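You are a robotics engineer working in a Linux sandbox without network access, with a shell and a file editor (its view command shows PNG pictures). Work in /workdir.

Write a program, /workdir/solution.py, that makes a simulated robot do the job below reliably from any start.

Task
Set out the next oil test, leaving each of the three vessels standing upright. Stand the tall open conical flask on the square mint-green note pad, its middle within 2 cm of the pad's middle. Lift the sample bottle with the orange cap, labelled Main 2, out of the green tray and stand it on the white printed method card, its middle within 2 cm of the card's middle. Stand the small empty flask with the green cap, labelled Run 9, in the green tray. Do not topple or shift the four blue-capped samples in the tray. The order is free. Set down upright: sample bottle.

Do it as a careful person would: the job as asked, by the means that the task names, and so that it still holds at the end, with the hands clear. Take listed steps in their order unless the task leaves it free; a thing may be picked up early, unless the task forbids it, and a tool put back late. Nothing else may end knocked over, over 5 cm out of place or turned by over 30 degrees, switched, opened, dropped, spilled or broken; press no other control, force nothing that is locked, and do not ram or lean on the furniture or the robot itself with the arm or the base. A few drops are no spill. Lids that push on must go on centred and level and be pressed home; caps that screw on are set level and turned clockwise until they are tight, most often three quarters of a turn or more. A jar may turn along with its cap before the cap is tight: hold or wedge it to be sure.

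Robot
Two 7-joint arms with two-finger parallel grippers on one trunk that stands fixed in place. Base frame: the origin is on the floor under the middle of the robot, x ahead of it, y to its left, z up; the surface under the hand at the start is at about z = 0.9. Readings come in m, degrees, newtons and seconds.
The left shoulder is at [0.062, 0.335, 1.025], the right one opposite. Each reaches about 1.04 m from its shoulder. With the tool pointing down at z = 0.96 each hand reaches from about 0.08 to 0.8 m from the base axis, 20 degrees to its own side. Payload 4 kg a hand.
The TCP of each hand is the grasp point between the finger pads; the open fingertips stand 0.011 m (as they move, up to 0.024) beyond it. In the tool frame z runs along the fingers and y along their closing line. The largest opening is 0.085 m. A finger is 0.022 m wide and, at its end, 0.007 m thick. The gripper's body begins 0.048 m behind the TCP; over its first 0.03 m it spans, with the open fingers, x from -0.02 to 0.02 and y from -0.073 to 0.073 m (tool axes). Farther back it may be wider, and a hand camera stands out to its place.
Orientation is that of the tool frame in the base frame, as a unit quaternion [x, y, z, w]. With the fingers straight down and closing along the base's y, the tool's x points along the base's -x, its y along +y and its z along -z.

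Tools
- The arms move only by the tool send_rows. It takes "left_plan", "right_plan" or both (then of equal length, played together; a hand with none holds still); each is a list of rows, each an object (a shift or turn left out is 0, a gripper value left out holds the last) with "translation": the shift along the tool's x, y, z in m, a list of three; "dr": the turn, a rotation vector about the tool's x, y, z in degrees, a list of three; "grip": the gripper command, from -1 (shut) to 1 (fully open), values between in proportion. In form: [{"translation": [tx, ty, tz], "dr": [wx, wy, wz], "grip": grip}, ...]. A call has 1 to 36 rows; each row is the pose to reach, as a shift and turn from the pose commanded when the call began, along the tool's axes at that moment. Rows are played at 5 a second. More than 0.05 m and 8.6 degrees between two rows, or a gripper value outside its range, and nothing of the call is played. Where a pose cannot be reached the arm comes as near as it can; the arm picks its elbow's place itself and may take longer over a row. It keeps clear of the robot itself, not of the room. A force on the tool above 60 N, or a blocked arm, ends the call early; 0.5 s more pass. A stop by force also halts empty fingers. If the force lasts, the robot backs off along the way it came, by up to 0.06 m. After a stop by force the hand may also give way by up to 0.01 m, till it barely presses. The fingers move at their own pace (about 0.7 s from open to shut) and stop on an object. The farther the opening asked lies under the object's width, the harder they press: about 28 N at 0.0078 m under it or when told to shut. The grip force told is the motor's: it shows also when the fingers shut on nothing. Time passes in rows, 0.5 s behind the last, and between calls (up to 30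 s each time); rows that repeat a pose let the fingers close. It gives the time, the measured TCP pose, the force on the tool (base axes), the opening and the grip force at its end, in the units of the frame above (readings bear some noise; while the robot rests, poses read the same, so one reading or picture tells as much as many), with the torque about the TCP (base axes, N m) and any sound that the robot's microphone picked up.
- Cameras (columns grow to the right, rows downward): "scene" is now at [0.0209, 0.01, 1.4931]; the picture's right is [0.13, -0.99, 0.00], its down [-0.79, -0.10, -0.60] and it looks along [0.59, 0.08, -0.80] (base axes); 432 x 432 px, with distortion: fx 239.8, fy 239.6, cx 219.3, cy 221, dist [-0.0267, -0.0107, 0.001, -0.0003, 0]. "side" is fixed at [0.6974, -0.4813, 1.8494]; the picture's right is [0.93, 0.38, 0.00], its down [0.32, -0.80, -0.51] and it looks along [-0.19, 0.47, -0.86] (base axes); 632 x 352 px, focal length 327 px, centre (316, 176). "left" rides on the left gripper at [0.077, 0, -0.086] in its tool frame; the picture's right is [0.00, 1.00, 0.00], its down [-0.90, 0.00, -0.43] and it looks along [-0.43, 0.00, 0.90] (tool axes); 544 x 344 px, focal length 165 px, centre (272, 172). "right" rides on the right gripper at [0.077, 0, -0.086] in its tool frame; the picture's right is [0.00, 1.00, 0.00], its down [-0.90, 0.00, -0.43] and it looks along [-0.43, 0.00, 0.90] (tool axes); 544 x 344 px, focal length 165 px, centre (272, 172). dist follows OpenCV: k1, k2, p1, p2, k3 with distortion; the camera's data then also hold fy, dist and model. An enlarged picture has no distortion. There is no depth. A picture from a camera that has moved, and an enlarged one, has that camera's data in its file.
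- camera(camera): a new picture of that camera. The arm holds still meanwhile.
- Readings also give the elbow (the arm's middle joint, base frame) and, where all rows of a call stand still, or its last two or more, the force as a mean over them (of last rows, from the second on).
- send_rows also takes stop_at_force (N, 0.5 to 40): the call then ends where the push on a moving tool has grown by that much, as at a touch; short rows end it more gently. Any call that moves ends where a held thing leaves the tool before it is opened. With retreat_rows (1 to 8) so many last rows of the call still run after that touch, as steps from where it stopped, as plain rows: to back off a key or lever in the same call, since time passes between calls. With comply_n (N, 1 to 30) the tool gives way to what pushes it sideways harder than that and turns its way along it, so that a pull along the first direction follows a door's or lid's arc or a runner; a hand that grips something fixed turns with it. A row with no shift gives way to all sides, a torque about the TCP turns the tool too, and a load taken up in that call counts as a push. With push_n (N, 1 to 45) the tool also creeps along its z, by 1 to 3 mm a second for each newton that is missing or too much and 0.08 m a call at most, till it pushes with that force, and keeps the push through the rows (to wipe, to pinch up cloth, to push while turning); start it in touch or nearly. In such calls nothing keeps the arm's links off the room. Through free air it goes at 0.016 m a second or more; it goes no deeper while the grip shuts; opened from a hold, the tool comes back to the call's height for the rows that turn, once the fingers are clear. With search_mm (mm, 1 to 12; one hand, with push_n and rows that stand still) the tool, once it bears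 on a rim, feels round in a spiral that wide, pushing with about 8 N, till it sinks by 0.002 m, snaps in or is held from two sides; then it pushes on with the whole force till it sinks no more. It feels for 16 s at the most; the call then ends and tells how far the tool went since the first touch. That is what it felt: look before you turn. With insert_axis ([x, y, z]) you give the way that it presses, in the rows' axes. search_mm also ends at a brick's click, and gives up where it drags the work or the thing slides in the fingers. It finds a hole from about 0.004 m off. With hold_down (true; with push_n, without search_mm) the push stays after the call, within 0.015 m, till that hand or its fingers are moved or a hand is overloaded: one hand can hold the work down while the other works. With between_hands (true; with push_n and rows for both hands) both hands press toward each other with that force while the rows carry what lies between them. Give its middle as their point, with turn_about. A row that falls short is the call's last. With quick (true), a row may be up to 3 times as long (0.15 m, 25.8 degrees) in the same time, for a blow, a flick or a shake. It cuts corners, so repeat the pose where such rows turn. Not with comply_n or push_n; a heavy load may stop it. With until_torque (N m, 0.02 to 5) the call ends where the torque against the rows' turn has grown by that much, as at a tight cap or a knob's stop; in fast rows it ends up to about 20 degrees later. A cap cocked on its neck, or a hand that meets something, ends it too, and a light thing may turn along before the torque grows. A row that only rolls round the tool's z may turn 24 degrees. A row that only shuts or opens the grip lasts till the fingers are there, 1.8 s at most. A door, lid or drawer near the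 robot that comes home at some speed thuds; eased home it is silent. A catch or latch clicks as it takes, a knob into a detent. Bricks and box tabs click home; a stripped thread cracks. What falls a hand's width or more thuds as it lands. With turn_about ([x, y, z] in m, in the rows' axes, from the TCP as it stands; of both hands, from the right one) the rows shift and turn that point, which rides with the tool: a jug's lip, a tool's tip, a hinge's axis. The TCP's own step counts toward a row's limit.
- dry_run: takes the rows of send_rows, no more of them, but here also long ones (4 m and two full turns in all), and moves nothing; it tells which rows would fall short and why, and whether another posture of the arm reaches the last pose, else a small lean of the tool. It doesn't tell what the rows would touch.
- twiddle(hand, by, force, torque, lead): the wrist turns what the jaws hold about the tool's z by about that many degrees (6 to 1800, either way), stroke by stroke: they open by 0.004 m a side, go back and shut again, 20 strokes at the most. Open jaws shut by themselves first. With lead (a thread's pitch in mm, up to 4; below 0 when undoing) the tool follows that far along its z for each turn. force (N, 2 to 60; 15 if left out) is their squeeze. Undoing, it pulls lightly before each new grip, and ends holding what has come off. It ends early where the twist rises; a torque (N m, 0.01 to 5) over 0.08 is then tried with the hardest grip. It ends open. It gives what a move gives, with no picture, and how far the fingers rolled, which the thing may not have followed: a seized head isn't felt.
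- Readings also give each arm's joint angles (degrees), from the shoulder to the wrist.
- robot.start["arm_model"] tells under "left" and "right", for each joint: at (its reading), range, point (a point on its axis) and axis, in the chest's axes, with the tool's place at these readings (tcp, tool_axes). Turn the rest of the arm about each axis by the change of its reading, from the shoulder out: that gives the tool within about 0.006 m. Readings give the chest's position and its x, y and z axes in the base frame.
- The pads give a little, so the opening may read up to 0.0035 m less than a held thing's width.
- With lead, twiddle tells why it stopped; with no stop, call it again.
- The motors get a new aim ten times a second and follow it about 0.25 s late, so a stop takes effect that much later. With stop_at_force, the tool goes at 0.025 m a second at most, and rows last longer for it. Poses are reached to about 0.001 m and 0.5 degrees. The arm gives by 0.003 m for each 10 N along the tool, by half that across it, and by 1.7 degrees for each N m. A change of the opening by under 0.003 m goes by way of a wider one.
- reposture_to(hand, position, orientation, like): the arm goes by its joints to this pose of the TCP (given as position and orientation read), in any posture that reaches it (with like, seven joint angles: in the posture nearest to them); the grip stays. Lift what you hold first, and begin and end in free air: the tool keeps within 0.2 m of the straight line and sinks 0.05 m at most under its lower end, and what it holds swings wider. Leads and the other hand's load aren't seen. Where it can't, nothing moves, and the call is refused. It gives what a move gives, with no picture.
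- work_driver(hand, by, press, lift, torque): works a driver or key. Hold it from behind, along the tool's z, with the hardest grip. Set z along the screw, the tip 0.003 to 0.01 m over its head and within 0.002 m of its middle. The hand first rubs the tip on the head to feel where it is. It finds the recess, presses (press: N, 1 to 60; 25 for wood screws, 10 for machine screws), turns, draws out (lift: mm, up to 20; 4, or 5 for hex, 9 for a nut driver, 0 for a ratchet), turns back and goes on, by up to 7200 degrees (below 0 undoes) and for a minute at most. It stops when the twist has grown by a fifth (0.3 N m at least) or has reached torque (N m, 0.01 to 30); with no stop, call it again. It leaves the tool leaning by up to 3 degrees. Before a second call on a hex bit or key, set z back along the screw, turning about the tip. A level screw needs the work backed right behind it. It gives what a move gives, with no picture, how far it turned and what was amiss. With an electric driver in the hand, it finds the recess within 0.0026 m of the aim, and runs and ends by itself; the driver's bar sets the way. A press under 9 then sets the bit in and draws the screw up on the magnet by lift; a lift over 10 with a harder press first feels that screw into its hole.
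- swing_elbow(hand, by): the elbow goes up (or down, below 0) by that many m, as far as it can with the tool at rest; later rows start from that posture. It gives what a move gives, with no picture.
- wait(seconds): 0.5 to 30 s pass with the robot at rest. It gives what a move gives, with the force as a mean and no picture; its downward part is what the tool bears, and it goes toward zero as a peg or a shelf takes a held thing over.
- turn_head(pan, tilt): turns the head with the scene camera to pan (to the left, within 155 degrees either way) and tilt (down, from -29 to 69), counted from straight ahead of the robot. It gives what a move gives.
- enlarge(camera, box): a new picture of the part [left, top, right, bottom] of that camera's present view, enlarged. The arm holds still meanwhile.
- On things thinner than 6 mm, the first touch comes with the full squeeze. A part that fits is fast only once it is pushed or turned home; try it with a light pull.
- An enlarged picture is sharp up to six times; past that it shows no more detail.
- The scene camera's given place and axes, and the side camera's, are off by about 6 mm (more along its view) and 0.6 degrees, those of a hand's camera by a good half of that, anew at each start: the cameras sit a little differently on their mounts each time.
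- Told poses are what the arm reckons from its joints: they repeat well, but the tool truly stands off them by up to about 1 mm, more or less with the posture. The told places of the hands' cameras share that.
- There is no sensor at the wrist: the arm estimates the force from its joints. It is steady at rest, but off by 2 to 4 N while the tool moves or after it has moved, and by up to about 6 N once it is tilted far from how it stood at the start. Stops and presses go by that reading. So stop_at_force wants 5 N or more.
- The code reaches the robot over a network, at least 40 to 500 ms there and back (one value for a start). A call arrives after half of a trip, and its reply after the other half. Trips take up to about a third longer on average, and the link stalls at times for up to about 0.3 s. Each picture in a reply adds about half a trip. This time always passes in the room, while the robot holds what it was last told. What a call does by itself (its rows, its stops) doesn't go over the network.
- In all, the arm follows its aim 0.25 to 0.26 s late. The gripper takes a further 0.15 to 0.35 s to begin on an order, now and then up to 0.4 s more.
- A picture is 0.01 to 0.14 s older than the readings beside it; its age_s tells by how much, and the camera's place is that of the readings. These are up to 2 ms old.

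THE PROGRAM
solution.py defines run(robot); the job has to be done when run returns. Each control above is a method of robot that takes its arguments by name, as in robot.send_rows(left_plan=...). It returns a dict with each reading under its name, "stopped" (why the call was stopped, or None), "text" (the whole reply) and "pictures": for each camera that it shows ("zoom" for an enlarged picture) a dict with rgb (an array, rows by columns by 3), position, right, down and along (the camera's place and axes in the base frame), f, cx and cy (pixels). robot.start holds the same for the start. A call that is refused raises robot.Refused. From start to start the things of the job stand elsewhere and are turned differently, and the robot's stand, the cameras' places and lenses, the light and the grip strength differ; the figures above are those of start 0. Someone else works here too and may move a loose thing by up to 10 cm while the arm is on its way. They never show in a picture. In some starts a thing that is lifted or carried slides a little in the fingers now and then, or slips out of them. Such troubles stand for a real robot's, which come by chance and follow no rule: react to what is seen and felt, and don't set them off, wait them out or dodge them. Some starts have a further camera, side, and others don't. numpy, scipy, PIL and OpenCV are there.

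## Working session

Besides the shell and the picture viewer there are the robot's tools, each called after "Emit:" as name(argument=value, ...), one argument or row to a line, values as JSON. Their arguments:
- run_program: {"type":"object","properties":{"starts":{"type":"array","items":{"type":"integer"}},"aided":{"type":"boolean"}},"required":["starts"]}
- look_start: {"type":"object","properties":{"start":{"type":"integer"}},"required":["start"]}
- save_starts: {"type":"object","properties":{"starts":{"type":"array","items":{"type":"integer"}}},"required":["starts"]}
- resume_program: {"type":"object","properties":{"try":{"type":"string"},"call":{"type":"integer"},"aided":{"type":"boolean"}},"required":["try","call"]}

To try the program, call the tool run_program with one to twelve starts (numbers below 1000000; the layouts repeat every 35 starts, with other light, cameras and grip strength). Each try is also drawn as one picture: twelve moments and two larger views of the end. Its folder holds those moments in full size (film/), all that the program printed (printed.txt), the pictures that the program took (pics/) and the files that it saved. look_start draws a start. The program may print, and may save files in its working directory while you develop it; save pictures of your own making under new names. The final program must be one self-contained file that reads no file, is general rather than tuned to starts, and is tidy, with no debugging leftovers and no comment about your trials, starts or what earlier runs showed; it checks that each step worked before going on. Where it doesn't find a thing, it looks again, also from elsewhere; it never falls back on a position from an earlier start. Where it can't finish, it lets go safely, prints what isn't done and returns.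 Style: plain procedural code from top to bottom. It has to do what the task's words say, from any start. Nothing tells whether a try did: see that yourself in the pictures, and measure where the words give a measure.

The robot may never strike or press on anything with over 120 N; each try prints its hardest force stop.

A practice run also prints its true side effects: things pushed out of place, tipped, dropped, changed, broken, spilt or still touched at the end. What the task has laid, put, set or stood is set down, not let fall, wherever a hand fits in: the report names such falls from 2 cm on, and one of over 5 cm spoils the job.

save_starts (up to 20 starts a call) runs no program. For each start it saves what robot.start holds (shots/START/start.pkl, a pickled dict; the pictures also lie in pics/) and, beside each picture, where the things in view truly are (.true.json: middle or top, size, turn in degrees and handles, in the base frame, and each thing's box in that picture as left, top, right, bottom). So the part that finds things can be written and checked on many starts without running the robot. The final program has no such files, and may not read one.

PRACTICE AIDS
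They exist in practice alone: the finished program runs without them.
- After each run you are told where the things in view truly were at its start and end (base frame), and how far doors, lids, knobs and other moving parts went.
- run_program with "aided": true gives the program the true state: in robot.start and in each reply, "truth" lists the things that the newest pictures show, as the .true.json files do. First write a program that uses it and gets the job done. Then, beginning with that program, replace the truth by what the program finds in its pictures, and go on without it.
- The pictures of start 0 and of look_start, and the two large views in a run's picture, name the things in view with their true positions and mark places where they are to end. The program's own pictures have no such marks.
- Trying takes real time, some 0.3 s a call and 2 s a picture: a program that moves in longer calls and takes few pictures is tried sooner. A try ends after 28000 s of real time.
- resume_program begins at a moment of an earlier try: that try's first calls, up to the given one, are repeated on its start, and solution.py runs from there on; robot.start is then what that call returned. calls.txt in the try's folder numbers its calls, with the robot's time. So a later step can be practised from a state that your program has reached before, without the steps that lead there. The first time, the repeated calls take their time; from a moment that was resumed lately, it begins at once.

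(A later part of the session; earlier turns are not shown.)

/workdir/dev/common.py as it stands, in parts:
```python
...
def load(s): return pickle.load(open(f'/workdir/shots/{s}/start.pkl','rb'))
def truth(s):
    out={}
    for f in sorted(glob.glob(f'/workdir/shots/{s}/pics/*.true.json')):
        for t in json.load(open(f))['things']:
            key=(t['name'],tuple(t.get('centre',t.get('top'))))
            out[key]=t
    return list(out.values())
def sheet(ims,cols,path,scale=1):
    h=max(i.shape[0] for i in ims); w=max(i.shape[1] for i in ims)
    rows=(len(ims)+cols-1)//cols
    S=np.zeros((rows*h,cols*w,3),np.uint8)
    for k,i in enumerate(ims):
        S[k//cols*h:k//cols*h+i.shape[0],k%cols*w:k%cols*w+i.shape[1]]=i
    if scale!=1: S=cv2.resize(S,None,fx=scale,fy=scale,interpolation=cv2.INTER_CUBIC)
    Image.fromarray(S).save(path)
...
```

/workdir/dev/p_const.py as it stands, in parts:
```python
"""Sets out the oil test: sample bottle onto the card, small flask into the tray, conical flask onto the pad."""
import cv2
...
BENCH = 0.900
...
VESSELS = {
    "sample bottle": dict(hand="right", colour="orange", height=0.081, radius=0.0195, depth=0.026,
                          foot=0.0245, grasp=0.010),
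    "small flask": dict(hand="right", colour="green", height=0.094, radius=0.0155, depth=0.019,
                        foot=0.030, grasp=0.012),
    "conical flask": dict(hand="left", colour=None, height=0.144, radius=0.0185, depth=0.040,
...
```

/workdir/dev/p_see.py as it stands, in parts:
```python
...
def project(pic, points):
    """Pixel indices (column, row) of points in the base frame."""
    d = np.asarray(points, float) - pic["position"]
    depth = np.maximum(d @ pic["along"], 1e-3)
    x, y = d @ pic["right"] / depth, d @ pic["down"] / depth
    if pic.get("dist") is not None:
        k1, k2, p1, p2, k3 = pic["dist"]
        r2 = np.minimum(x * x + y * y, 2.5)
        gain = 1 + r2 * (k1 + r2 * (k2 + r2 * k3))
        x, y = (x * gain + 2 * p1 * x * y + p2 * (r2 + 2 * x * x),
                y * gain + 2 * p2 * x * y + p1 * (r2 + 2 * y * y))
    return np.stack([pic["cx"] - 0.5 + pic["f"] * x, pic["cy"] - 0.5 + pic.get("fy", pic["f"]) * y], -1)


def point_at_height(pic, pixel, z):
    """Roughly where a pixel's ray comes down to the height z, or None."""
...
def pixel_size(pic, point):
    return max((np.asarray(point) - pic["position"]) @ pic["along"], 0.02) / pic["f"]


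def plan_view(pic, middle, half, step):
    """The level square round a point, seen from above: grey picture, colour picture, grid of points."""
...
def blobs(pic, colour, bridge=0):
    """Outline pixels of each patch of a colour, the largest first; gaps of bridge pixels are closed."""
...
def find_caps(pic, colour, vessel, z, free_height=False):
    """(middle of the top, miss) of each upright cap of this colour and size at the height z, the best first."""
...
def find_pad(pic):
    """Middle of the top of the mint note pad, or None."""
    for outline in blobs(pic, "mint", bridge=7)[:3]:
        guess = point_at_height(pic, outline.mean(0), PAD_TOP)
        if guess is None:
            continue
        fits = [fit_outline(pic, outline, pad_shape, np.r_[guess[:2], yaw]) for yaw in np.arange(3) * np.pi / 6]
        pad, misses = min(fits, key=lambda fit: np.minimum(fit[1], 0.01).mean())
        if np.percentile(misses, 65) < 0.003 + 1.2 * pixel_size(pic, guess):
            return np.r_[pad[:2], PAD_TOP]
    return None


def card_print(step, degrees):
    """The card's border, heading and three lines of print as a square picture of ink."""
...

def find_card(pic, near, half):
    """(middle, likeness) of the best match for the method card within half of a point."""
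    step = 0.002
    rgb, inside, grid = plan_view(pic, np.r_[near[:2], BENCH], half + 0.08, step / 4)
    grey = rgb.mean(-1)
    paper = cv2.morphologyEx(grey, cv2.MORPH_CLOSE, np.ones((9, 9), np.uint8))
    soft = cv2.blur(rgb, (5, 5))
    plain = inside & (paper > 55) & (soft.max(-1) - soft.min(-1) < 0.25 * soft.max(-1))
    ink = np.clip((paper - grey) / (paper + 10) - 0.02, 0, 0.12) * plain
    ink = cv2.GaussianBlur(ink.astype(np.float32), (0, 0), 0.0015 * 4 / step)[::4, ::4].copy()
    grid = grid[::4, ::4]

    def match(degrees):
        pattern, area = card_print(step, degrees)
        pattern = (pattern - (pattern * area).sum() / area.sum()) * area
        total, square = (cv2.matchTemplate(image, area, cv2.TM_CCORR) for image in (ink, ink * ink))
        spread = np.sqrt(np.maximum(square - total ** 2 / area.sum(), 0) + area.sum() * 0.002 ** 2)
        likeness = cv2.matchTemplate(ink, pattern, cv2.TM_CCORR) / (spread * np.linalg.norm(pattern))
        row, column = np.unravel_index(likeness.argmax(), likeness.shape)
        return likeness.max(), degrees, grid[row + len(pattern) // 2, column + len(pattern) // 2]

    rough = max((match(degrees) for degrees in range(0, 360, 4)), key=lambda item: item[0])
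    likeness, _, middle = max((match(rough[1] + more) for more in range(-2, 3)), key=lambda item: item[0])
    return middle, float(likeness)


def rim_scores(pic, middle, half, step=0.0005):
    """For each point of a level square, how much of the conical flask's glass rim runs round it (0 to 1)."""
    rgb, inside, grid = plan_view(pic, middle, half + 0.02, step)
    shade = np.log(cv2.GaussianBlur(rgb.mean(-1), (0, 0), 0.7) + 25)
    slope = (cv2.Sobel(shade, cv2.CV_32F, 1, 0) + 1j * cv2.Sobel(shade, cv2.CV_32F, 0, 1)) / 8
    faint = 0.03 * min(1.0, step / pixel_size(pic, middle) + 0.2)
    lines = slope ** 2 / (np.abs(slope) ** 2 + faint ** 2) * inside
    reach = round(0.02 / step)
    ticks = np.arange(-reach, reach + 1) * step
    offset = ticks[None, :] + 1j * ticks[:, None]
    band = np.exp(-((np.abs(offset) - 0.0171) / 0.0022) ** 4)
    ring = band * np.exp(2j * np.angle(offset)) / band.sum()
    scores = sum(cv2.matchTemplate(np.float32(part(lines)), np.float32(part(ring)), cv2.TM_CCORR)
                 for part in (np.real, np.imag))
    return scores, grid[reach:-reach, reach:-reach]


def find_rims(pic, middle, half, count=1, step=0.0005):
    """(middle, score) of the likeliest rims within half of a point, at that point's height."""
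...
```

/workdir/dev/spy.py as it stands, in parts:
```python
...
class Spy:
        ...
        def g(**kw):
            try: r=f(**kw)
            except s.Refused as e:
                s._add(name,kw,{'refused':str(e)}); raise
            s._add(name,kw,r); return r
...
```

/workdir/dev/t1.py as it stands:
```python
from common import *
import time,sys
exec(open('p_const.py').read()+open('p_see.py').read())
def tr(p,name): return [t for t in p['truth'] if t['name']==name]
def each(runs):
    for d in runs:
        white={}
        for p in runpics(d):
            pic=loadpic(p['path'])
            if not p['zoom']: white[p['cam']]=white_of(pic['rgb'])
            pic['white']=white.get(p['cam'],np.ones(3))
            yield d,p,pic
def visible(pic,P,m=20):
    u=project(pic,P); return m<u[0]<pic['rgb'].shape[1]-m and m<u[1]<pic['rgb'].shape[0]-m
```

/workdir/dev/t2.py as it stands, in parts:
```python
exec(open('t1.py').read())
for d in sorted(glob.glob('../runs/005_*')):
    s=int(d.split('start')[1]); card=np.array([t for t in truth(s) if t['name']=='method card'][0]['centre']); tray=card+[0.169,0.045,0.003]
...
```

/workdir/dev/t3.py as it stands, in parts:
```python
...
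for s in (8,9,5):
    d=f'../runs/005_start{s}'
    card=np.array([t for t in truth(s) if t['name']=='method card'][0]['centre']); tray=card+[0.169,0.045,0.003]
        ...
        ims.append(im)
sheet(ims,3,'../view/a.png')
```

```bash
cd /workdir/dev; cat > t7.py <<'E'
exec(open('t1.py').read())
import collections
for d in sorted(glob.glob('../runs/005_*')):
    s=int(d.split('start')[1]); T=truth(s); o=''; o2=''
    pad=np.array([t for t in T if t['name']=='mint note pad'][0]['centre']); con=np.array([t for t in T if t['name']=='conical flask'][0]['centre'])
    for _,p,pic in each([d]):
        for t in p['truth']:
            if t['name']=='mint note pad': pad=np.array(t['centre'])
            if t['name']=='conical flask': con=np.array(t['centre'])
        if p['cam']!='right' and visible(pic,pad,10):
            f=find_pad(pic); o+=f" {p['n']}{p['cam'][0]}{'z' if p['zoom'] else ''}:"+('-' if f is None else str(np.round((f-pad)[:2]*1e3).astype(int).tolist()).replace(' ',''))
        rim=con+[0,0,0.072]
        if p['cam']=='left' and visible(pic,rim,10):
            dist=np.linalg.norm(pic['position']-rim)
            f=find_rims(pic,rim+[0.01,0.01,0],0.1,2)
            o2+=f"\n    {p['n']}{'z' if p['zoom'] else ' '} d{dist:.2f} "+' '.join(str(np.round((a-rim)[:2]*1e3).astype(int).tolist()).replace(' ','')+f'{b:.2f}' for a,b in f)
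    print(s,'pad',o)
    if s in (1,3,8,10): print(o2)
E
python t7.py
```

```text
1 pad  8s:[-6,6] 29s:[-3,8] 34s:[-3,7] 77l:- 91l:- 92l:- 94l:- 95lz:- 97l:- 100l:- 101lz:- 102s:-

    3  d0.23 [3,1]0.51 [-85,81]0.30
    4z d0.23 [3,0]0.58 [-90,42]0.20
    77  d0.18 [-20,-29]0.25 [-11,96]0.22
    78z d0.18 [1,-2]0.64 [-21,-28]0.17
    80  d0.13 [-1,-4]0.57 [86,14]0.36
    81z d0.13 [-1,-4]0.70 [-26,-26]0.18
    83  d0.10 [-3,-5]0.60 [53,-12]0.24
    85  d0.10 [-3,-5]0.56 [52,-80]0.23
    87  d0.10 [-3,-5]0.57 [7,-48]0.25
    88z d0.10 [-3,-5]0.51 [10,-48]0.16
    89  d0.10 [-3,-5]0.56 [9,-48]0.24
    91  d0.10 [-6,-3]0.51 [-51,12]0.22
    92  d0.10 [-6,-3]0.51 [-51,12]0.23
    94  d0.10 [-5,-3]0.51 [-50,14]0.24
    95z d0.10 [-5,-3]0.55 [-50,14]0.31
    97  d0.10 [-4,-3]0.51 [-49,14]0.24
    100  d0.17 [0,-1]0.43 [-39,-10]0.33
    101z d0.17 [0,-2]0.60 [-40,-10]0.30
10 pad  8s:[1,3] 29s:[1,3] 34s:[1,3] 78l:[2,0] 81l:[3,1] 84l:[2,1] 86l:[2,2] 88l:[2,1] 90l:[2,2] 92l:[2,0] 94l:[2,1] 96l:- 97lz:- 99l:- 102l:- 103lz:- 104s:-

    78  d0.18 [98,58]0.28 [-1,-1]0.24
    79z d0.18 [1,-1]0.72 [-30,-13]0.18
    81  d0.13 [0,-1]0.67 [64,-70]0.33
    82z d0.13 [0,-1]0.77 [27,-24]0.19
    84  d0.10 [-1,-1]0.65 [-77,-35]0.20
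    86  d0.10 [-2,-1]0.60 [78,-86]0.24
    88  d0.10 [-2,-2]0.56 [24,4]0.25
    89z d0.10 [-3,-2]0.49 [-13,-39]0.25
    90  d0.10 [-2,-1]0.56 [25,6]0.25
    92  d0.10 [-2,-1]0.60 [16,70]0.17
    94  d0.10 [-1,-1]0.60 [-45,-36]0.17
    96  d0.10 [-2,-1]0.62 [9,5]0.19
    97z d0.10 [-3,-1]0.63 [-48,-28]0.21
    99  d0.10 [-3,-1]0.59 [-44,-37]0.20
    102  d0.18 [-1,-1]0.43 [-39,-11]0.25
    103z d0.18 [-1,-1]0.69 [-40,-10]0.26
11 pad  8s:[11,3] 29s:[11,3] 34s:[13,2] 96l:[3,3] 97l:[3,3] 99l:- 100lz:- 102l:- 105l:- 106lz:- 107s:-
3 pad  8s:[0,3] 46s:[1,3] 51s:[1,3] 108l:[-3,-3] 109l:[-3,-3] 111l:- 112lz:- 114l:- 117l:- 118lz:- 119s:-

    3  d0.25 [-2,-6]0.38 [-87,-47]0.15
    4z d0.25 [-1,-6]0.61 [-19,-34]0.20
    94  d0.18 [-2,-6]0.45 [-77,62]0.26
    95z d0.18 [-1,-5]0.73 [-35,-3]0.16
    97  d0.13 [-1,-5]0.55 [100,-42]0.26
    98z d0.13 [-1,-5]0.63 [18,-35]0.24
    100  d0.10 [-1,-5]0.69 [62,-52]0.28
    102  d0.10 [-1,-5]0.59 [62,-51]0.28
    104  d0.10 [-1,-5]0.61 [64,-80]0.37
    105z d0.10 [-2,-6]0.51 [11,-47]0.15
    106  d0.10 [-1,-6]0.61 [63,-80]0.36
    108  d0.10 [-4,-4]0.46 [-51,-25]0.24
    109  d0.10 [-3,-3]0.46 [-50,-24]0.24
    111  d0.10 [-4,-3]0.47 [-51,16]0.22
    112z d0.10 [-4,-1]0.51 [-51,17]0.31
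    114  d0.10 [-5,-3]0.51 [-50,15]0.22
    117  d0.17 [-2,-1]0.41 [78,85]0.29
    118z d0.17 [-4,-2]0.70 [-42,-11]0.28
4 pad  8s:[-7,1] 29s:[-6,1] 34s:[-7,1] 77l:[-5,1] 80l:[-5,0] 83l:- 85l:- 87l:[-5,0] 89l:[-5,0] 91l:- 93l:- 95l:- 96lz:- 98l:- 101l:- 102lz:- 103s:[-5,3]
5 pad  8s:[-3,-2] 29s:[-3,-2] 35s:[-3,-2] 79l:[-5,-6] 82l:[-4,-5] 85l:[-4,-5] 87l:[-4,-5] 89l:[-4,-6] 91l:[-4,-6] 93l:[-3,-5] 95l:[-3,-5] 97l:[-3,-4] 98lz:[-4,-4] 100l:[-3,-4] 103l:- 104lz:- 105s:-
6 pad  8s:[6,9] 29s:[6,9] 34s:[6,9] 78l:[-4,-1] 81l:[-4,-2] 100l:[-2,3] 101l:[-2,3] 103l:[-2,3] 104lz:[-2,3] 106l:- 109l:[-1,3] 110lz:- 111s:-
7 pad  8s:[16,5] 29s:[17,5] 34s:[17,5] 78l:- 92l:[6,-1] 93l:[6,-1] 95l:- 96lz:- 98l:- 101l:- 102lz:- 103s:-
8 pad  3l:- 8s:[4,-5] 29s:[4,-5] 34s:[4,-5] 78l:[2,-5] 100l:[0,-1] 101l:[1,-1] 103l:- 104lz:[1,-2] 106l:- 109l:- 110lz:- 111s:[7,-5]

    3  d0.24 [1,-1]0.23 [97,95]0.20
    4z d0.24 [1,-2]0.57 [-13,-5]0.19
    78  d0.18 [0,-3]0.37 [-30,98]0.19
    79z d0.18 [1,-3]0.73 [-15,-32]0.17
    81  d0.18 [-3,-2]0.50 [25,-57]0.28
    85  d0.14 [0,-2]0.61 [61,-82]0.27
    86z d0.14 [0,-2]0.63 [-31,-40]0.19
    89  d0.13 [0,-2]0.65 [67,-80]0.26
    90z d0.13 [0,-2]0.69 [47,-42]0.19
    92  d0.10 [0,-2]0.50 [44,-85]0.31
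    94  d0.10 [2,-2]0.43 [44,-85]0.30
    96  d0.10 [1,-2]0.46 [26,-90]0.38
    97z d0.10 [-1,-2]0.38 [19,-52]0.23
    98  d0.10 [-1,-2]0.46 [26,-90]0.38
    100  d0.10 [-1,-1]0.49 [29,21]0.27
    101  d0.10 [-1,-1]0.48 [28,21]0.25
    103  d0.10 [-2,-2]0.47 [29,24]0.25
    104z d0.10 [-2,-2]0.51 [33,8]0.24
    106  d0.10 [-2,-2]0.48 [-44,-54]0.20
    109  d0.18 [-2,-3]0.39 [-38,-19]0.31
    110z d0.18 [-1,-2]0.67 [-39,-20]0.30
9 pad  8s:[15,6] 29s:[15,6] 34s:[15,6] 78l:[-3,-1] 81l:[-2,-1] 84l:[-2,-1] 86l:[-2,-2] 88l:[-2,-1] 90l:[-2,-1] 92l:[-2,3] 93l:[-2,3] 95l:- 96lz:- 98l:- 101l:- 102lz:- 103s:-
```

```bash
cd /workdir/dev; cat > t6.py <<'E'
exec(open('t1.py').read())
want={1:[77,91,94,95,100,101],4:[83,91,93,96,101,102],8:[3,103,104,106,109,110],9:[93,95,96,98,101,102]}
ims=[]
for s,ns in want.items():
    d=f'../runs/005_start{s}'
    T=truth(s)
    pad=np.array([t for t in T if t['name']=='mint note pad'][0]['centre'])
    for _,p,pic in each([d]):
        if p['n'] not in ns: continue
        u=project(pic,pad); h=0.08/pixel_size(pic,pad); k=140/h
        M=np.array([[k,0,140-k*u[0]],[0,k,140-k*u[1]]])
        im=cv2.warpAffine(pic['rgb'],M,(280,280),flags=cv2.INTER_CUBIC)
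        f=lambda q:(np.c_[q,np.ones(len(q))]@M.T).astype(np.int32)
        for o in blobs(pic,'mint',7): cv2.polylines(im,[f(o)],True,(255,0,255),1)
        cv2.putText(im,f"{s} {p['n']} {p['cam']} {p['zoom']}",(2,12),0,0.45,(255,0,0))
        ims.append(im)
sheet(ims,6,'../view/a.png')
E
python t6.py
```

```text
(no output)
```

View /workdir/view/a.png

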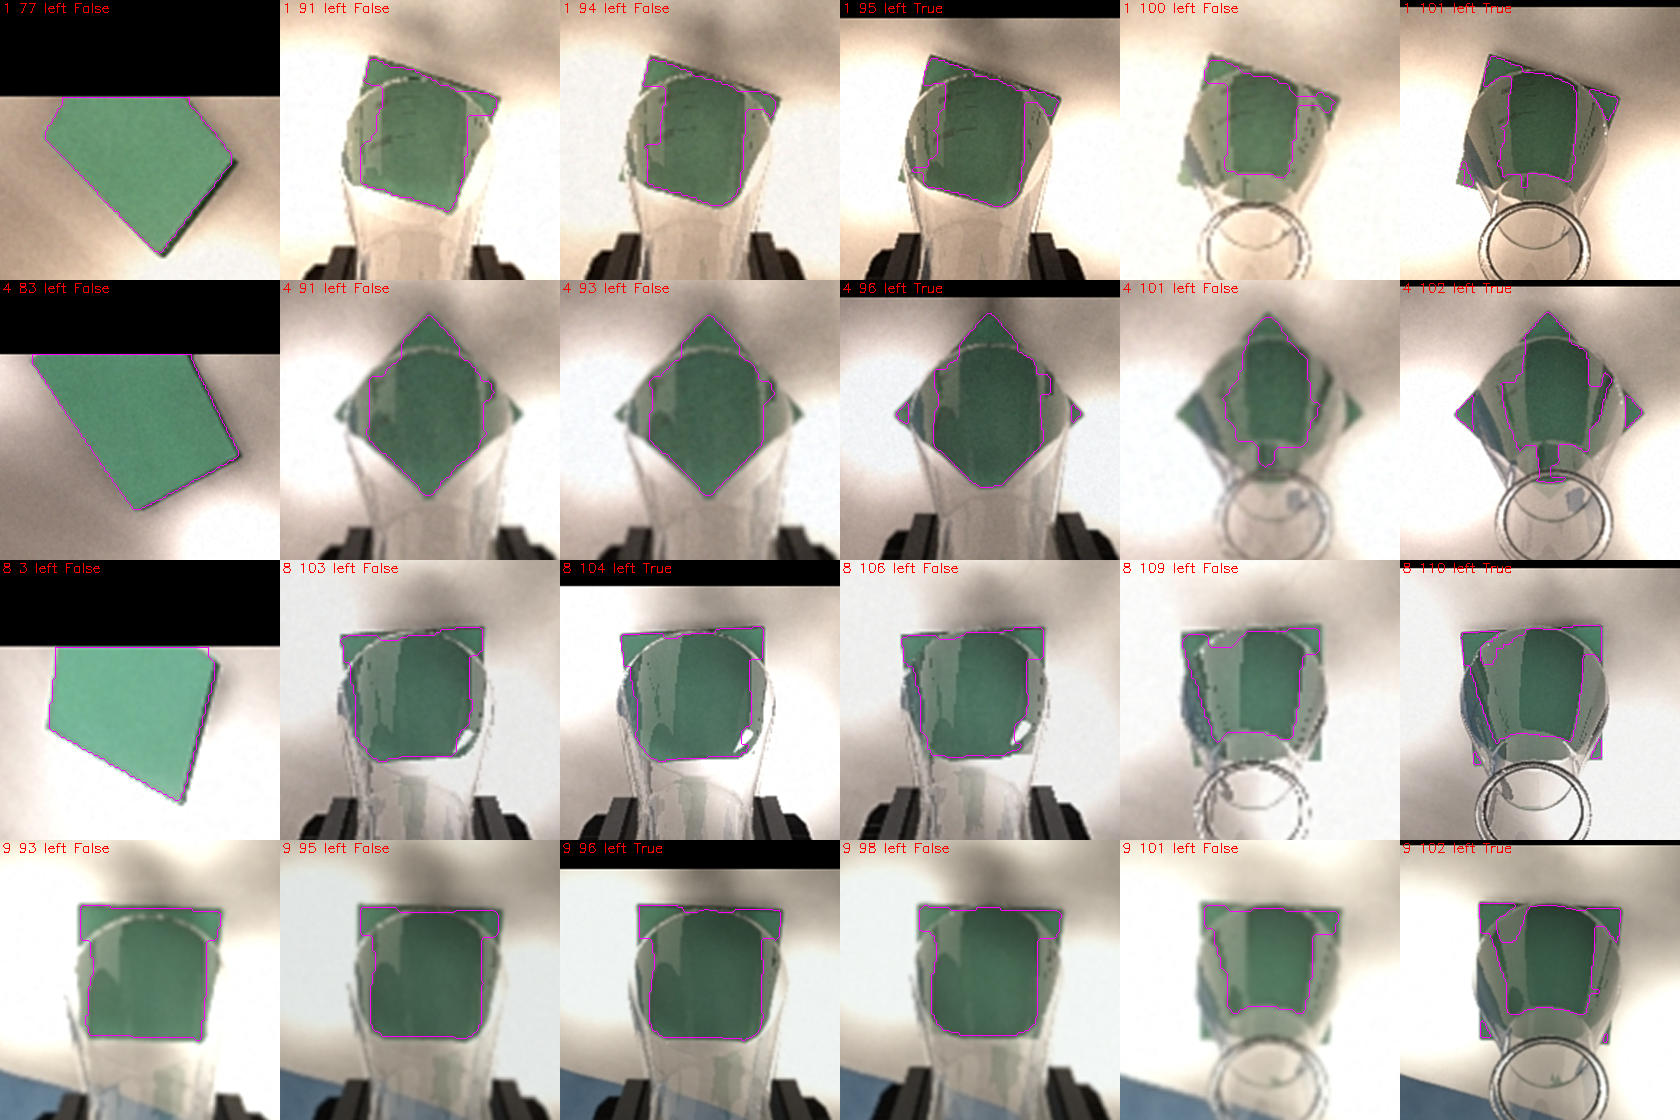

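```bash
cd /workdir/dev; for r in "105, 185, 0.10, 0.12" "90, 190, 0.07, 0.12"; do sed -i "s/\"mint\": (.*/\"mint\": ($r),/" p_const.py; echo $r; python t7.py | grep pad; done
```

```text
105, 185, 0.10, 0.12
1 pad  8s:[-5,9] 29s:[-5,9] 34s:[-6,9] 77l:[3,2] 91l:[3,-2] 92l:[2,-3] 94l:- 95lz:[3,-2] 97l:[3,-2] 100l:[3,-3] 101lz:- 102s:-
10 pad  8s:[0,3] 29s:[0,3] 34s:[0,3] 78l:[2,-1] 81l:[2,1] 84l:[2,1] 86l:[2,1] 88l:[1,1] 90l:[2,1] 92l:[1,0] 94l:[1,0] 96l:[2,0] 97lz:[1,0] 99l:- 102l:- 103lz:- 104s:[1,2]
11 pad  8s:[9,4] 29s:[9,4] 34s:[10,3] 96l:[2,2] 97l:[2,2] 99l:[2,2] 100lz:[2,3] 102l:[2,3] 105l:- 106lz:- 107s:[10,3]
3 pad  8s:[-3,4] 46s:[-3,4] 51s:[-2,4] 108l:[-4,-3] 109l:[-4,-2] 111l:[-3,-2] 112lz:[-3,-2] 114l:[-4,-1] 117l:- 118lz:- 119s:[-2,6]
4 pad  8s:[-8,1] 29s:[-9,1] 34s:[-9,1] 77l:[-5,0] 80l:[-5,1] 83l:[-4,0] 85l:[-5,1] 87l:[-5,1] 89l:[-5,1] 91l:[-5,4] 93l:[-5,4] 95l:[-5,4] 96lz:[-6,5] 98l:[-5,2] 101l:[-5,5] 102lz:- 103s:[-8,0]
5 pad  8s:[-3,-3] 29s:[-3,-3] 35s:[-4,-4] 79l:[-6,-6] 82l:[-5,-6] 85l:[-4,-5] 87l:[-4,-5] 89l:[-4,-6] 91l:[-4,-6] 93l:[-4,-5] 95l:[-4,-5] 97l:[-4,-4] 98lz:[-5,-5] 100l:[-4,-5] 103l:[-5,-4] 104lz:[-5,-5] 105s:-
6 pad  8s:[6,10] 29s:[6,10] 34s:[6,10] 78l:[-4,-1] 81l:[-3,-2] 100l:[-2,3] 101l:[-2,3] 103l:[-2,3] 104lz:[-2,2] 106l:[-2,2] 109l:[-2,3] 110lz:- 111s:[5,10]
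7 pad  8s:[14,6] 29s:[14,7] 34s:[14,6] 78l:- 92l:[4,-1] 93l:[4,-1] 95l:[5,-1] 96lz:[4,-1] 98l:- 101l:- 102lz:- 103s:[15,6]
8 pad  3l:- 8s:[4,-6] 29s:[4,-5] 34s:[4,-5] 78l:[2,-4] 100l:[0,-3] 101l:[0,-3] 103l:[1,-2] 104lz:[0,-2] 106l:- 109l:[1,-3] 110lz:- 111s:[3,-5]
9 pad  8s:[13,5] 29s:[13,5] 34s:[14,5] 78l:[-3,-1] 81l:[-2,-1] 84l:[-2,-2] 86l:[-2,-2] 88l:[-2,-2] 90l:[-2,-2] 92l:[-4,3] 93l:[-4,4] 95l:[-3,3] 96lz:[-3,3] 98l:[-3,3] 101l:- 102lz:- 103s:[14,5]
90, 190, 0.07, 0.12
1 pad  8s:- 29s:- 34s:- 77l:[3,2] 91l:[2,-3] 92l:[1,-2] 94l:[1,-2] 95lz:[2,-3] 97l:[1,-2] 100l:[2,-3] 101lz:[2,-2] 102s:-
10 pad  8s:[0,2] 29s:[0,2] 34s:[0,2] 78l:[2,-1] 81l:[2,1] 84l:[2,1] 86l:[2,1] 88l:[2,1] 90l:[2,1] 92l:[0,0] 94l:[1,0] 96l:[1,0] 97lz:[1,0] 99l:- 102l:[2,0] 103lz:[1,0] 104s:[1,3]
11 pad  8s:[9,4] 29s:[8,3] 34s:[10,2] 96l:[1,3] 97l:[1,3] 99l:[1,3] 100lz:[1,3] 102l:[1,3] 105l:[2,3] 106lz:- 107s:[9,4]
3 pad  8s:[-3,3] 46s:[-2,3] 51s:[-3,4] 108l:[-4,-2] 109l:[-4,-1] 111l:[-4,-2] 112lz:[-4,-2] 114l:[-4,-1] 117l:[-4,-1] 118lz:- 119s:[-4,4]
4 pad  8s:[-8,1] 29s:[-9,0] 34s:[-9,0] 77l:[-5,1] 80l:[-4,1] 83l:[-4,0] 85l:[-4,0] 87l:[-4,1] 89l:[-4,1] 91l:[-5,5] 93l:[-6,5] 95l:[-6,4] 96lz:[-6,4] 98l:[-6,4] 101l:[-5,5] 102lz:- 103s:[-9,1]
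5 pad  8s:[-4,-3] 29s:[-4,-3] 35s:[-4,-3] 79l:[-5,-6] 82l:[-5,-6] 85l:[-4,-5] 87l:[-4,-6] 89l:[-5,-5] 91l:[-5,-5] 93l:[-5,-5] 95l:[-5,-5] 97l:[-5,-4] 98lz:[-5,-5] 100l:[-4,-5] 103l:[-5,-5] 104lz:[-5,-5] 105s:[-4,-3]
6 pad  8s:[6,9] 29s:[6,9] 34s:[6,9] 78l:[-4,-2] 81l:[-3,-2] 100l:[-3,3] 101l:[-2,3] 103l:[-3,2] 104lz:[-3,2] 106l:[-2,2] 109l:[-3,3] 110lz:- 111s:[4,9]
7 pad  8s:[14,6] 29s:[14,6] 34s:[14,6] 78l:- 92l:[4,-1] 93l:[3,-2] 95l:[4,0] 96lz:[4,-1] 98l:- 101l:- 102lz:[4,-1] 103s:[15,6]
8 pad  3l:- 8s:[5,-5] 29s:[5,-6] 34s:[4,-5] 78l:- 100l:[0,-3] 101l:[0,-3] 103l:[1,-2] 104lz:[0,-3] 106l:[0,-2] 109l:[0,-4] 110lz:[1,-4] 111s:[3,-5]
9 pad  8s:[14,4] 29s:[14,5] 34s:[14,5] 78l:[-3,-1] 81l:[-2,-2] 84l:[-3,-2] 86l:[-2,-2] 88l:[-2,-2] 90l:[-2,-2] 92l:[-4,3] 93l:[-4,3] 95l:[-4,3] 96lz:[-4,3] 98l:[-4,3] 101l:[-4,3] 102lz:- 103s:[13,5]
```

```bash
cd /workdir/dev; python - <<'E'
s=open('p_see.py').read()
a=s.index('def find_card'); b=s.index('def rim_scores')
s=s[:a]+'''def find_card(pic, near, half):
    """(middle, likeness) of the best match for the method card within half of a point; hidden parts don't count."""
    step = 0.002
    rgb, inside, grid = plan_view(pic, np.r_[near[:2], BENCH], half + 0.08, step / 4)
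    grey = rgb.mean(-1)
    paper = cv2.morphologyEx(grey, cv2.MORPH_CLOSE, np.ones((9, 9), np.uint8))
    soft = cv2.blur(rgb, (5, 5))
    plain = inside & (paper > 70) & (soft.max(-1) - soft.min(-1) < 0.25 * soft.max(-1))
    plain = cv2.erode(np.float32(plain), np.ones((9, 9), np.uint8))
    ink = np.float32(np.clip((paper - grey) / (paper + 10) - 0.02, 0, 0.12)) * plain
    shown = plain[::4, ::4].copy()
    ink = cv2.GaussianBlur(ink, (0, 0), 0.0015 * 4 / step)[::4, ::4] * shown
    grid = grid[::4, ::4]

    def match(degrees):
        pattern, area = card_print(step, degrees)
        pattern = pattern * area
        count, inks, inks2, marks, marks2, both = (cv2.matchTemplate(*pair, cv2.TM_CCORR) for pair in (
            (shown, area), (ink, area), (ink * ink, area), (shown, pattern), (shown, pattern ** 2), (ink, pattern)))
        count = np.maximum(count, 1)
        spread = np.maximum(inks2 - inks ** 2 / count, 0) + count * 0.002 ** 2
        spread *= np.maximum(marks2 - marks ** 2 / count, 1)
        likeness = (both - inks * marks / count) / np.sqrt(spread) * (count / area.sum()) ** 0.3
        row, column = np.unravel_index(likeness.argmax(), likeness.shape)
        return likeness.max(), degrees, grid[row + len(pattern) // 2, column + len(pattern) // 2]

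    rough = max((match(degrees) for degrees in range(0, 360, 4)), key=lambda item: item[0])
    likeness, _, middle = max((match(rough[1] + more) for more in range(-2, 3)), key=lambda item: item[0])
    return middle, float(likeness)


'''+s[b:]
open('p_see.py','w').write(s)
E
cat > t8.py <<'E'
exec(open('t1.py').read())
for d in sorted(glob.glob('../runs/005_*')):
    s=int(d.split('start')[1]); card=np.array([t for t in truth(s) if t['name']=='method card'][0]['centre'])
    o=''
    for _,p,pic in each([d]):
        if p['cam']!='left' and visible(pic,card) and p['zoom']:
            t0=time.time(); m,l=find_card(pic,card+[0.02,0.03,0],0.1); o+=f" {p['n']}{p['cam'][0]}:{str(np.round((m-card)[:2]*1e3).astype(int).tolist()).replace(' ','')}{l:.2f}"
        elif p['n']==4 or p['n']==15:
            c=point_at_height(pic,(272,172),0.9); m,l=find_card(pic,c,0.15); o+=f' none{l:.2f}'
    print(s,o,round(time.time()-t0,2))
E
python t8.py
```

```text
1  none0.32 12r:[0,0]0.80 none0.45 30s:[-10,8]0.81 35s:[-10,8]0.80 44r:[0,-2]0.74 0.6
10  none0.43 12r:[0,-4]0.84 none0.39 30s:[8,8]0.80 35s:[8,8]0.80 39r:[0,-4]0.60 45r:[0,-4]0.70 0.61
11  none0.32 12r:[0,2]0.78 none0.39 30s:[12,0]0.86 35s:[12,0]0.85 39r:[46,50]0.53 45r:[0,2]0.72 0.61
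3  none0.34 12r:[0,0]0.81 none0.37 47s:[-2,4]0.86 52s:[-2,4]0.87 61r:[-2,0]0.74 0.62
4  none0.33 12r:[2,0]0.80 none0.43 30s:[-18,4]0.82 35s:[-18,2]0.82 44r:[0,0]0.73 0.64
5  none0.28 12r:[4,-2]0.81 none0.43 30s:[-6,-4]0.79 36s:[-6,-4]0.79 40r:[4,-2]0.49 46r:[2,-4]0.71 0.62
6  none0.35 12r:[2,-4]0.79 none0.45 30s:[16,4]0.82 35s:[16,4]0.80 39r:[0,-4]0.63 45r:[2,-4]0.74 0.66
7  none0.33 12r:[2,0]0.84 none0.40 30s:[12,8]0.82 35s:[12,8]0.82 39r:[2,0]0.63 45r:[2,0]0.75 0.62
8  none0.39 12r:[0,0]0.78 none0.37 30s:[10,-4]0.81 35s:[10,-4]0.80 39r:[44,32]0.52 45r:[0,0]0.67 0.64
9  none0.32 12r:[4,-2]0.83 none0.42 30s:[16,8]0.85 35s:[16,8]0.85 39r:[4,-2]0.60 45r:[4,-2]0.72 0.61
```

```bash
cd /workdir/dev; python - <<'E'
exec(open('t1.py').read())
for s in range(20):
    r=load(s); T=truth(s); g=lambda n:np.array([t for t in T if t['name']==n][0]['centre'])[:2]
    print(s,np.round(r['left_position'],2),np.round(Rot.from_quat(r['left_orientation']).as_matrix()[:,2],1),np.round(r['right_position'],2),'card',g('method card'),'con',g('conical flask'),'pad',g('mint note pad'),list(r['pictures']))
print(r.keys()); print({k:v for k,v in r['pictures']['scene'].items() if k!='rgb'})
E
python - <<'E'
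import pickle
c=pickle.load(open('/workdir/runs/005_start3/calls.pkl','rb'))
for n,(name,kw,r) in enumerate(c):
    if kw.get('stop_at_force') or n in (5,7,8): print(n,name,r.keys() if n<9 else '',r['text'][:420] if n<60 else r['stopped'],'\n')
E
```

```text
0 [0.36 0.1  1.19] [ 0.  0. -1.] [ 0.32 -0.2   1.22] card [ 0.636 -0.214] con [0.43  0.322] pad [0.426 0.161] ['scene', 'right', 'left', 'side']
1 [0.54 0.07 1.13] [ 0.  0. -1.] [ 0.3  -0.23  1.22] card [ 0.636 -0.213] con [0.288 0.232] pad [ 0.286 -0.01 ] ['scene', 'right', 'left', 'side']
2 [0.37 0.09 1.15] [ 0.  0. -1.] [ 0.39 -0.25  1.15] card [ 0.636 -0.213] con [0.29  0.306] pad [0.293 0.045] ['scene', 'right', 'left', 'side']
3 [0.37 0.08 1.2 ] [ 0.  0. -1.] [ 0.37 -0.28  1.15] card [ 0.636 -0.214] con [0.319 0.325] pad [ 0.358 -0.093] ['scene', 'right', 'left', 'side']
4 [0.37 0.08 1.15] [ 0.  0. -1.] [ 0.38 -0.27  1.19] card [ 0.636 -0.214] con [0.315 0.161] pad [ 0.287 -0.019] ['scene', 'right', 'left', 'side']
5 [0.37 0.07 1.13] [ 0.  0. -1.] [ 0.4  -0.23  1.15] card [ 0.736 -0.213] con [0.406 0.057] pad [ 0.433 -0.084] ['scene', 'right', 'left', 'side']
6 [0.36 0.12 1.18] [ 0.  0. -1.] [ 0.4  -0.23  1.16] card [ 0.636 -0.164] con [0.402 0.166] pad [0.377 0.019] ['scene', 'right', 'left', 'side']
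7 [ 0.38 -0.    1.14] [-0.  0. -1.] [ 0.41 -0.47  1.13] card [ 0.636 -0.314] con [0.359 0.088] pad [ 0.297 -0.152] ['scene', 'right', 'left', 'side']
8 [0.46 0.04 1.19] [ 0.  0. -1.] [ 0.33 -0.19  1.22] card [ 0.686 -0.264] con [0.368 0.258] pad [0.397 0.037] ['scene', 'right', 'left', 'side']
9 [0.45 0.11 1.11] [ 0.  0. -1.] [ 0.31 -0.21  1.23] card [ 0.636 -0.214] con [0.284 0.207] pad [ 0.364 -0.031] ['scene', 'right', 'left', 'side']
10 [ 0.46 -0.    1.17] [ 0. -0. -1.] [ 0.33 -0.32  1.21] card [ 0.636 -0.314] con [0.329 0.101] pad [ 0.273 -0.015] ['scene', 'right', 'left', 'side']
11 [0.45 0.11 1.11] [ 0.  0. -1.] [ 0.38 -0.26  1.15] card [ 0.636 -0.214] con [0.357 0.275] pad [ 0.334 -0.094] ['scene', 'right', 'left', 'side']
12 [0.37 0.07 1.14] [ 0.  0. -1.] [ 0.4  -0.23  1.16] card [ 0.636 -0.214] con [0.338 0.209] pad [ 0.401 -0.053] ['scene', 'right', 'left', 'side']
13 [0.54 0.06 1.11] [ 0.  0. -1.] [ 0.38 -0.26  1.14] card [ 0.636 -0.214] con [0.377 0.31 ] pad [ 0.385 -0.11 ] ['scene', 'right', 'left', 'side']
14 [0.36 0.11 1.14] [ 0.  0. -1.] [ 0.39 -0.24  1.18] card [ 0.686 -0.164] con [0.432 0.339] pad [ 0.33  -0.015] ['scene', 'right', 'left', 'side']
15 [0.36 0.11 1.17] [ 0.  0. -1.] [ 0.33 -0.19  1.19] card [ 0.636 -0.214] con [0.395 0.267] pad [ 0.26  -0.018] ['scene', 'right', 'left', 'side']
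16 [0.36 0.11 1.17] [ 0.  0. -1.] [ 0.37 -0.27  1.15] card [ 0.686 -0.164] con [0.392 0.121] pad [ 0.317 -0.008] ['scene', 'right', 'left', 'side']
17 [0.46 0.06 1.16] [ 0. -0. -1.] [ 0.42 -0.34  1.13] card [ 0.686 -0.214] con [0.434 0.2  ] pad [ 0.377 -0.1  ] ['scene', 'right', 'left', 'side']
18 [0.45 0.08 1.11] [ 0.  0. -1.] [ 0.32 -0.19  1.22] card [ 0.636 -0.214] con [0.293 0.286] pad [ 0.385 -0.074] ['scene', 'right', 'left', 'side']
19 [0.45 0.08 1.11] [ 0.  0. -1.] [ 0.33 -0.18  1.22] card [ 0.636 -0.214] con [0.276 0.332] pad [0.293 0.003] ['scene', 'right', 'left', 'side']
dict_keys(['stopped', 'text', 't', 'left_position', 'left_orientation', 'left_force', 'left_wrist_torque', 'left_gripper_width', 'left_grasp_force', 'left_joint angles', 'left_elbow', 'right_position', 'right_orientation', 'right_force', 'right_wrist_torque', 'right_gripper_width', 'right_grasp_force', 'right_joint angles', 'right_elbow', 'chest position', 'chest axes', 'head pan, tilt', 'pictures', 'arm_model'])
{'position': array([0.0221, 0.0179, 1.4965]), 'right': array([ 0.2231, -0.9748,  0.    ]), 'down': array([-0.7539, -0.1725, -0.6339]), 'along': array([ 0.6179,  0.1414, -0.7734]), 'f': 245.9, 'cx': 219.3, 'cy': 221.0, 'fy': 245.8, 'dist': array([-0.0267, -0.0107,  0.001 , -0.0003,  0.    ]), 'model': 'radial', 'age_s': 0.12}
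5 send_rows dict_keys(['stopped', 'text', 't', 'left_position', 'left_orientation', 'left_force', 'left_wrist_torque', 'left_gripper_width', 'left_grasp_force', 'left_joint angles', 'left_elbow', 'right_position', 'right_orientation', 'right_force', 'right_wrist_torque', 'right_gripper_width', 'right_grasp_force', 'right_joint angles', 'right_elbow', "right joints allow a turn about the tool's z of", 'chest position', 'chest axes', 'head pan, tilt', 'truth']) t: 8.4
left_position: [0.3297, 0.3, 1.1902]
left_orientation: [-0.501, 0.865, 0.0, -0.001]
left_force: [1.4, 0.1, -0.3]
left_wrist_torque: [-0.08, 0.14, -0.33]
left_gripper_width: 0.0851
left_grasp_force: 0.0
left_joint angles: [-77.8, 19.9, -113.2, 83.5, 18.7, 103.8, 87.9]
left_elbow: [0.0749, 0.4671, 1.4229]
right_position: [0.3687, -0.275, 1.19]
right_orientation: [0.001, 1.0, 0.001, 0.001]
right_force: [0.3, -0.8 

7 turn_head dict_keys(['stopped', 'text', 't', 'left_position', 'left_orientation', 'left_force', 'left_wrist_torque', 'left_gripper_width', 'left_grasp_force', 'left_joint angles', 'left_elbow', 'right_position', 'right_orientation', 'right_force', 'right_wrist_torque', 'right_gripper_width', 'right_grasp_force', 'right_joint angles', 'right_elbow', 'chest position', 'chest axes', 'head pan, tilt', 'truth']) t: 18.2
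left_position: [0.3297, 0.3, 1.1902]
left_orientation: [-0.501, 0.865, 0.0, -0.001]
left_force: [0.7, 0.1, 0.6]
left_wrist_torque: [-0.02, -0.05, -0.21]
left_gripper_width: 0.0851
left_grasp_force: 0.1
left_joint angles: [-77.8, 19.9, -113.2, 83.5, 18.7, 103.8, 87.9]
left_elbow: [0.0751, 0.467, 1.4221]
right_position: [0.5397, -0.2999, 1.1903]
right_orientation: [0.973, 0.086, 0.216, -0.019]
right_force: [-0. 

8 camera dict_keys(['stopped', 'text', 'taken', 'truth']) taken 

56 send_rows  t: 48.4
left_position: [0.3297, 0.3, 1.1902]
left_orientation: [-0.501, 0.865, 0.0, -0.001]
left_force: [2.2, 0.7, -1.0]
left_wrist_torque: [-0.12, 0.24, -0.1]
left_gripper_width: 0.0851
left_grasp_force: 0.1
left_joint angles: [-77.8, 19.9, -113.2, 83.5, 18.7, 103.8, 87.8]
left_elbow: [0.0751, 0.4679, 1.4221]
right_position: [0.6324, -0.2149, 0.9799]
right_orientation: [0.968, 0.125, 0.214, -0.03]
right_force: [-0.6 

85 send_rows  stopped in row 1 (right hand): the force on the tool changed by as much as was asked; the commanded pose now lies on the row's line, as far along as the tool got 

113 send_rows  stopped in row 1 (left hand): the force on the tool changed by as much as was asked; the commanded pose now lies on the row's line, as far along as the tool got 
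```

```bash
cd /workdir/dev; cat > t9.py <<'E'
exec(open('t1.py').read())
for d in sorted(glob.glob('../runs/005_*')):
    s=int(d.split('start')[1]); card=np.array([t for t in truth(s) if t['name']=='method card'][0]['centre']); tray=card+[0.169,0.045,0.003]
    blue=[tray+d for d in ([-0.063,-0.046,0.039],[-0.045,0.005,0.039],[-0.027,0.074,0.046],[0.038,-0.018,0.046])]
    T=[]; o={'sample bottle':'','small flask':''}
    for _,p,pic in each([d]):
        if p['truth']: T=p['truth']
        if p['cam']!='right' or not 0.02<p['read']['right_gripper_width']<0.045: continue
        for nm,ves,up in (('sample bottle','sample bottle',0.042),('sample flask','small flask',0.0485)):
            V=VESSELS[ves]
            c=[np.array(t['centre']) for t in T if t['name']==nm and not any(np.linalg.norm(np.array(t['centre'])-b)<0.01 for b in blue)]
            if not c: continue
            top=c[0]+[0,0,up]
            if np.linalg.norm(pic['position']-top)>0.14: continue
            g=find_caps(pic,V['colour'],V,top[2],True)
            o[ves]+=' '+('z' if p['zoom'] else '')+('-' if not g else f'{(g[0][0]-top)[2]*1e3:.0f}')
    print(s,o)
E
python t9.py
```

```text
1 {'sample bottle': ' 4 5 z-4 5 6 11 7 6', 'small flask': ' -3 -4 z-1 -4 -2 -0 0 z-1 1'}
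10 {'sample bottle': ' 4 6 z3 5 7 7 6 z6 5', 'small flask': ' 2 2 z3 1 0 5 3 z1 3'}
11 {'sample bottle': ' 8 9 z2 9 9 9 8 z8 9', 'small flask': ' 3 2 z5 4 4 7 8 z6 11'}
3 {'sample bottle': ' 0 1 1 z-13 1 2 3 3 1', 'small flask': ' -5 -4 z-3 -6 -4 -2 -3 z-4 -3'}
4 {'sample bottle': ' 5 6 z1 6 5 5 5 5', 'small flask': ' -0 -1 z0 -0 1 3 2 z2 2'}
5 {'sample bottle': ' 5 6 z4 7 3 z- 4 3 z2 2', 'small flask': ' -1 -1 z-2 6 4 7 6 z6 6'}
6 {'sample bottle': ' 2 2 z-7 2 5 5 5 z3 4', 'small flask': ' -1 -1 z-3 -1 -0 2 2 z1 1'}
7 {'sample bottle': ' 4 4 z-3 4 8 8 7 z6 8', 'small flask': ' -2 -3 z1 -1 1 0 2 z-2 2'}
8 {'sample bottle': ' -5 -5 z-7 -5 -8 -8 -9 z-9 -8', 'small flask': ' -12 -13 z-9 -13 -11 -8 -9 z-10 -9'}
9 {'sample bottle': ' -3 -3 z-8 -3 -2 -1 -2 z-3 -2', 'small flask': ' -9 -9 z-8 -10 -9 -4 -6 z-7 -5'}
```

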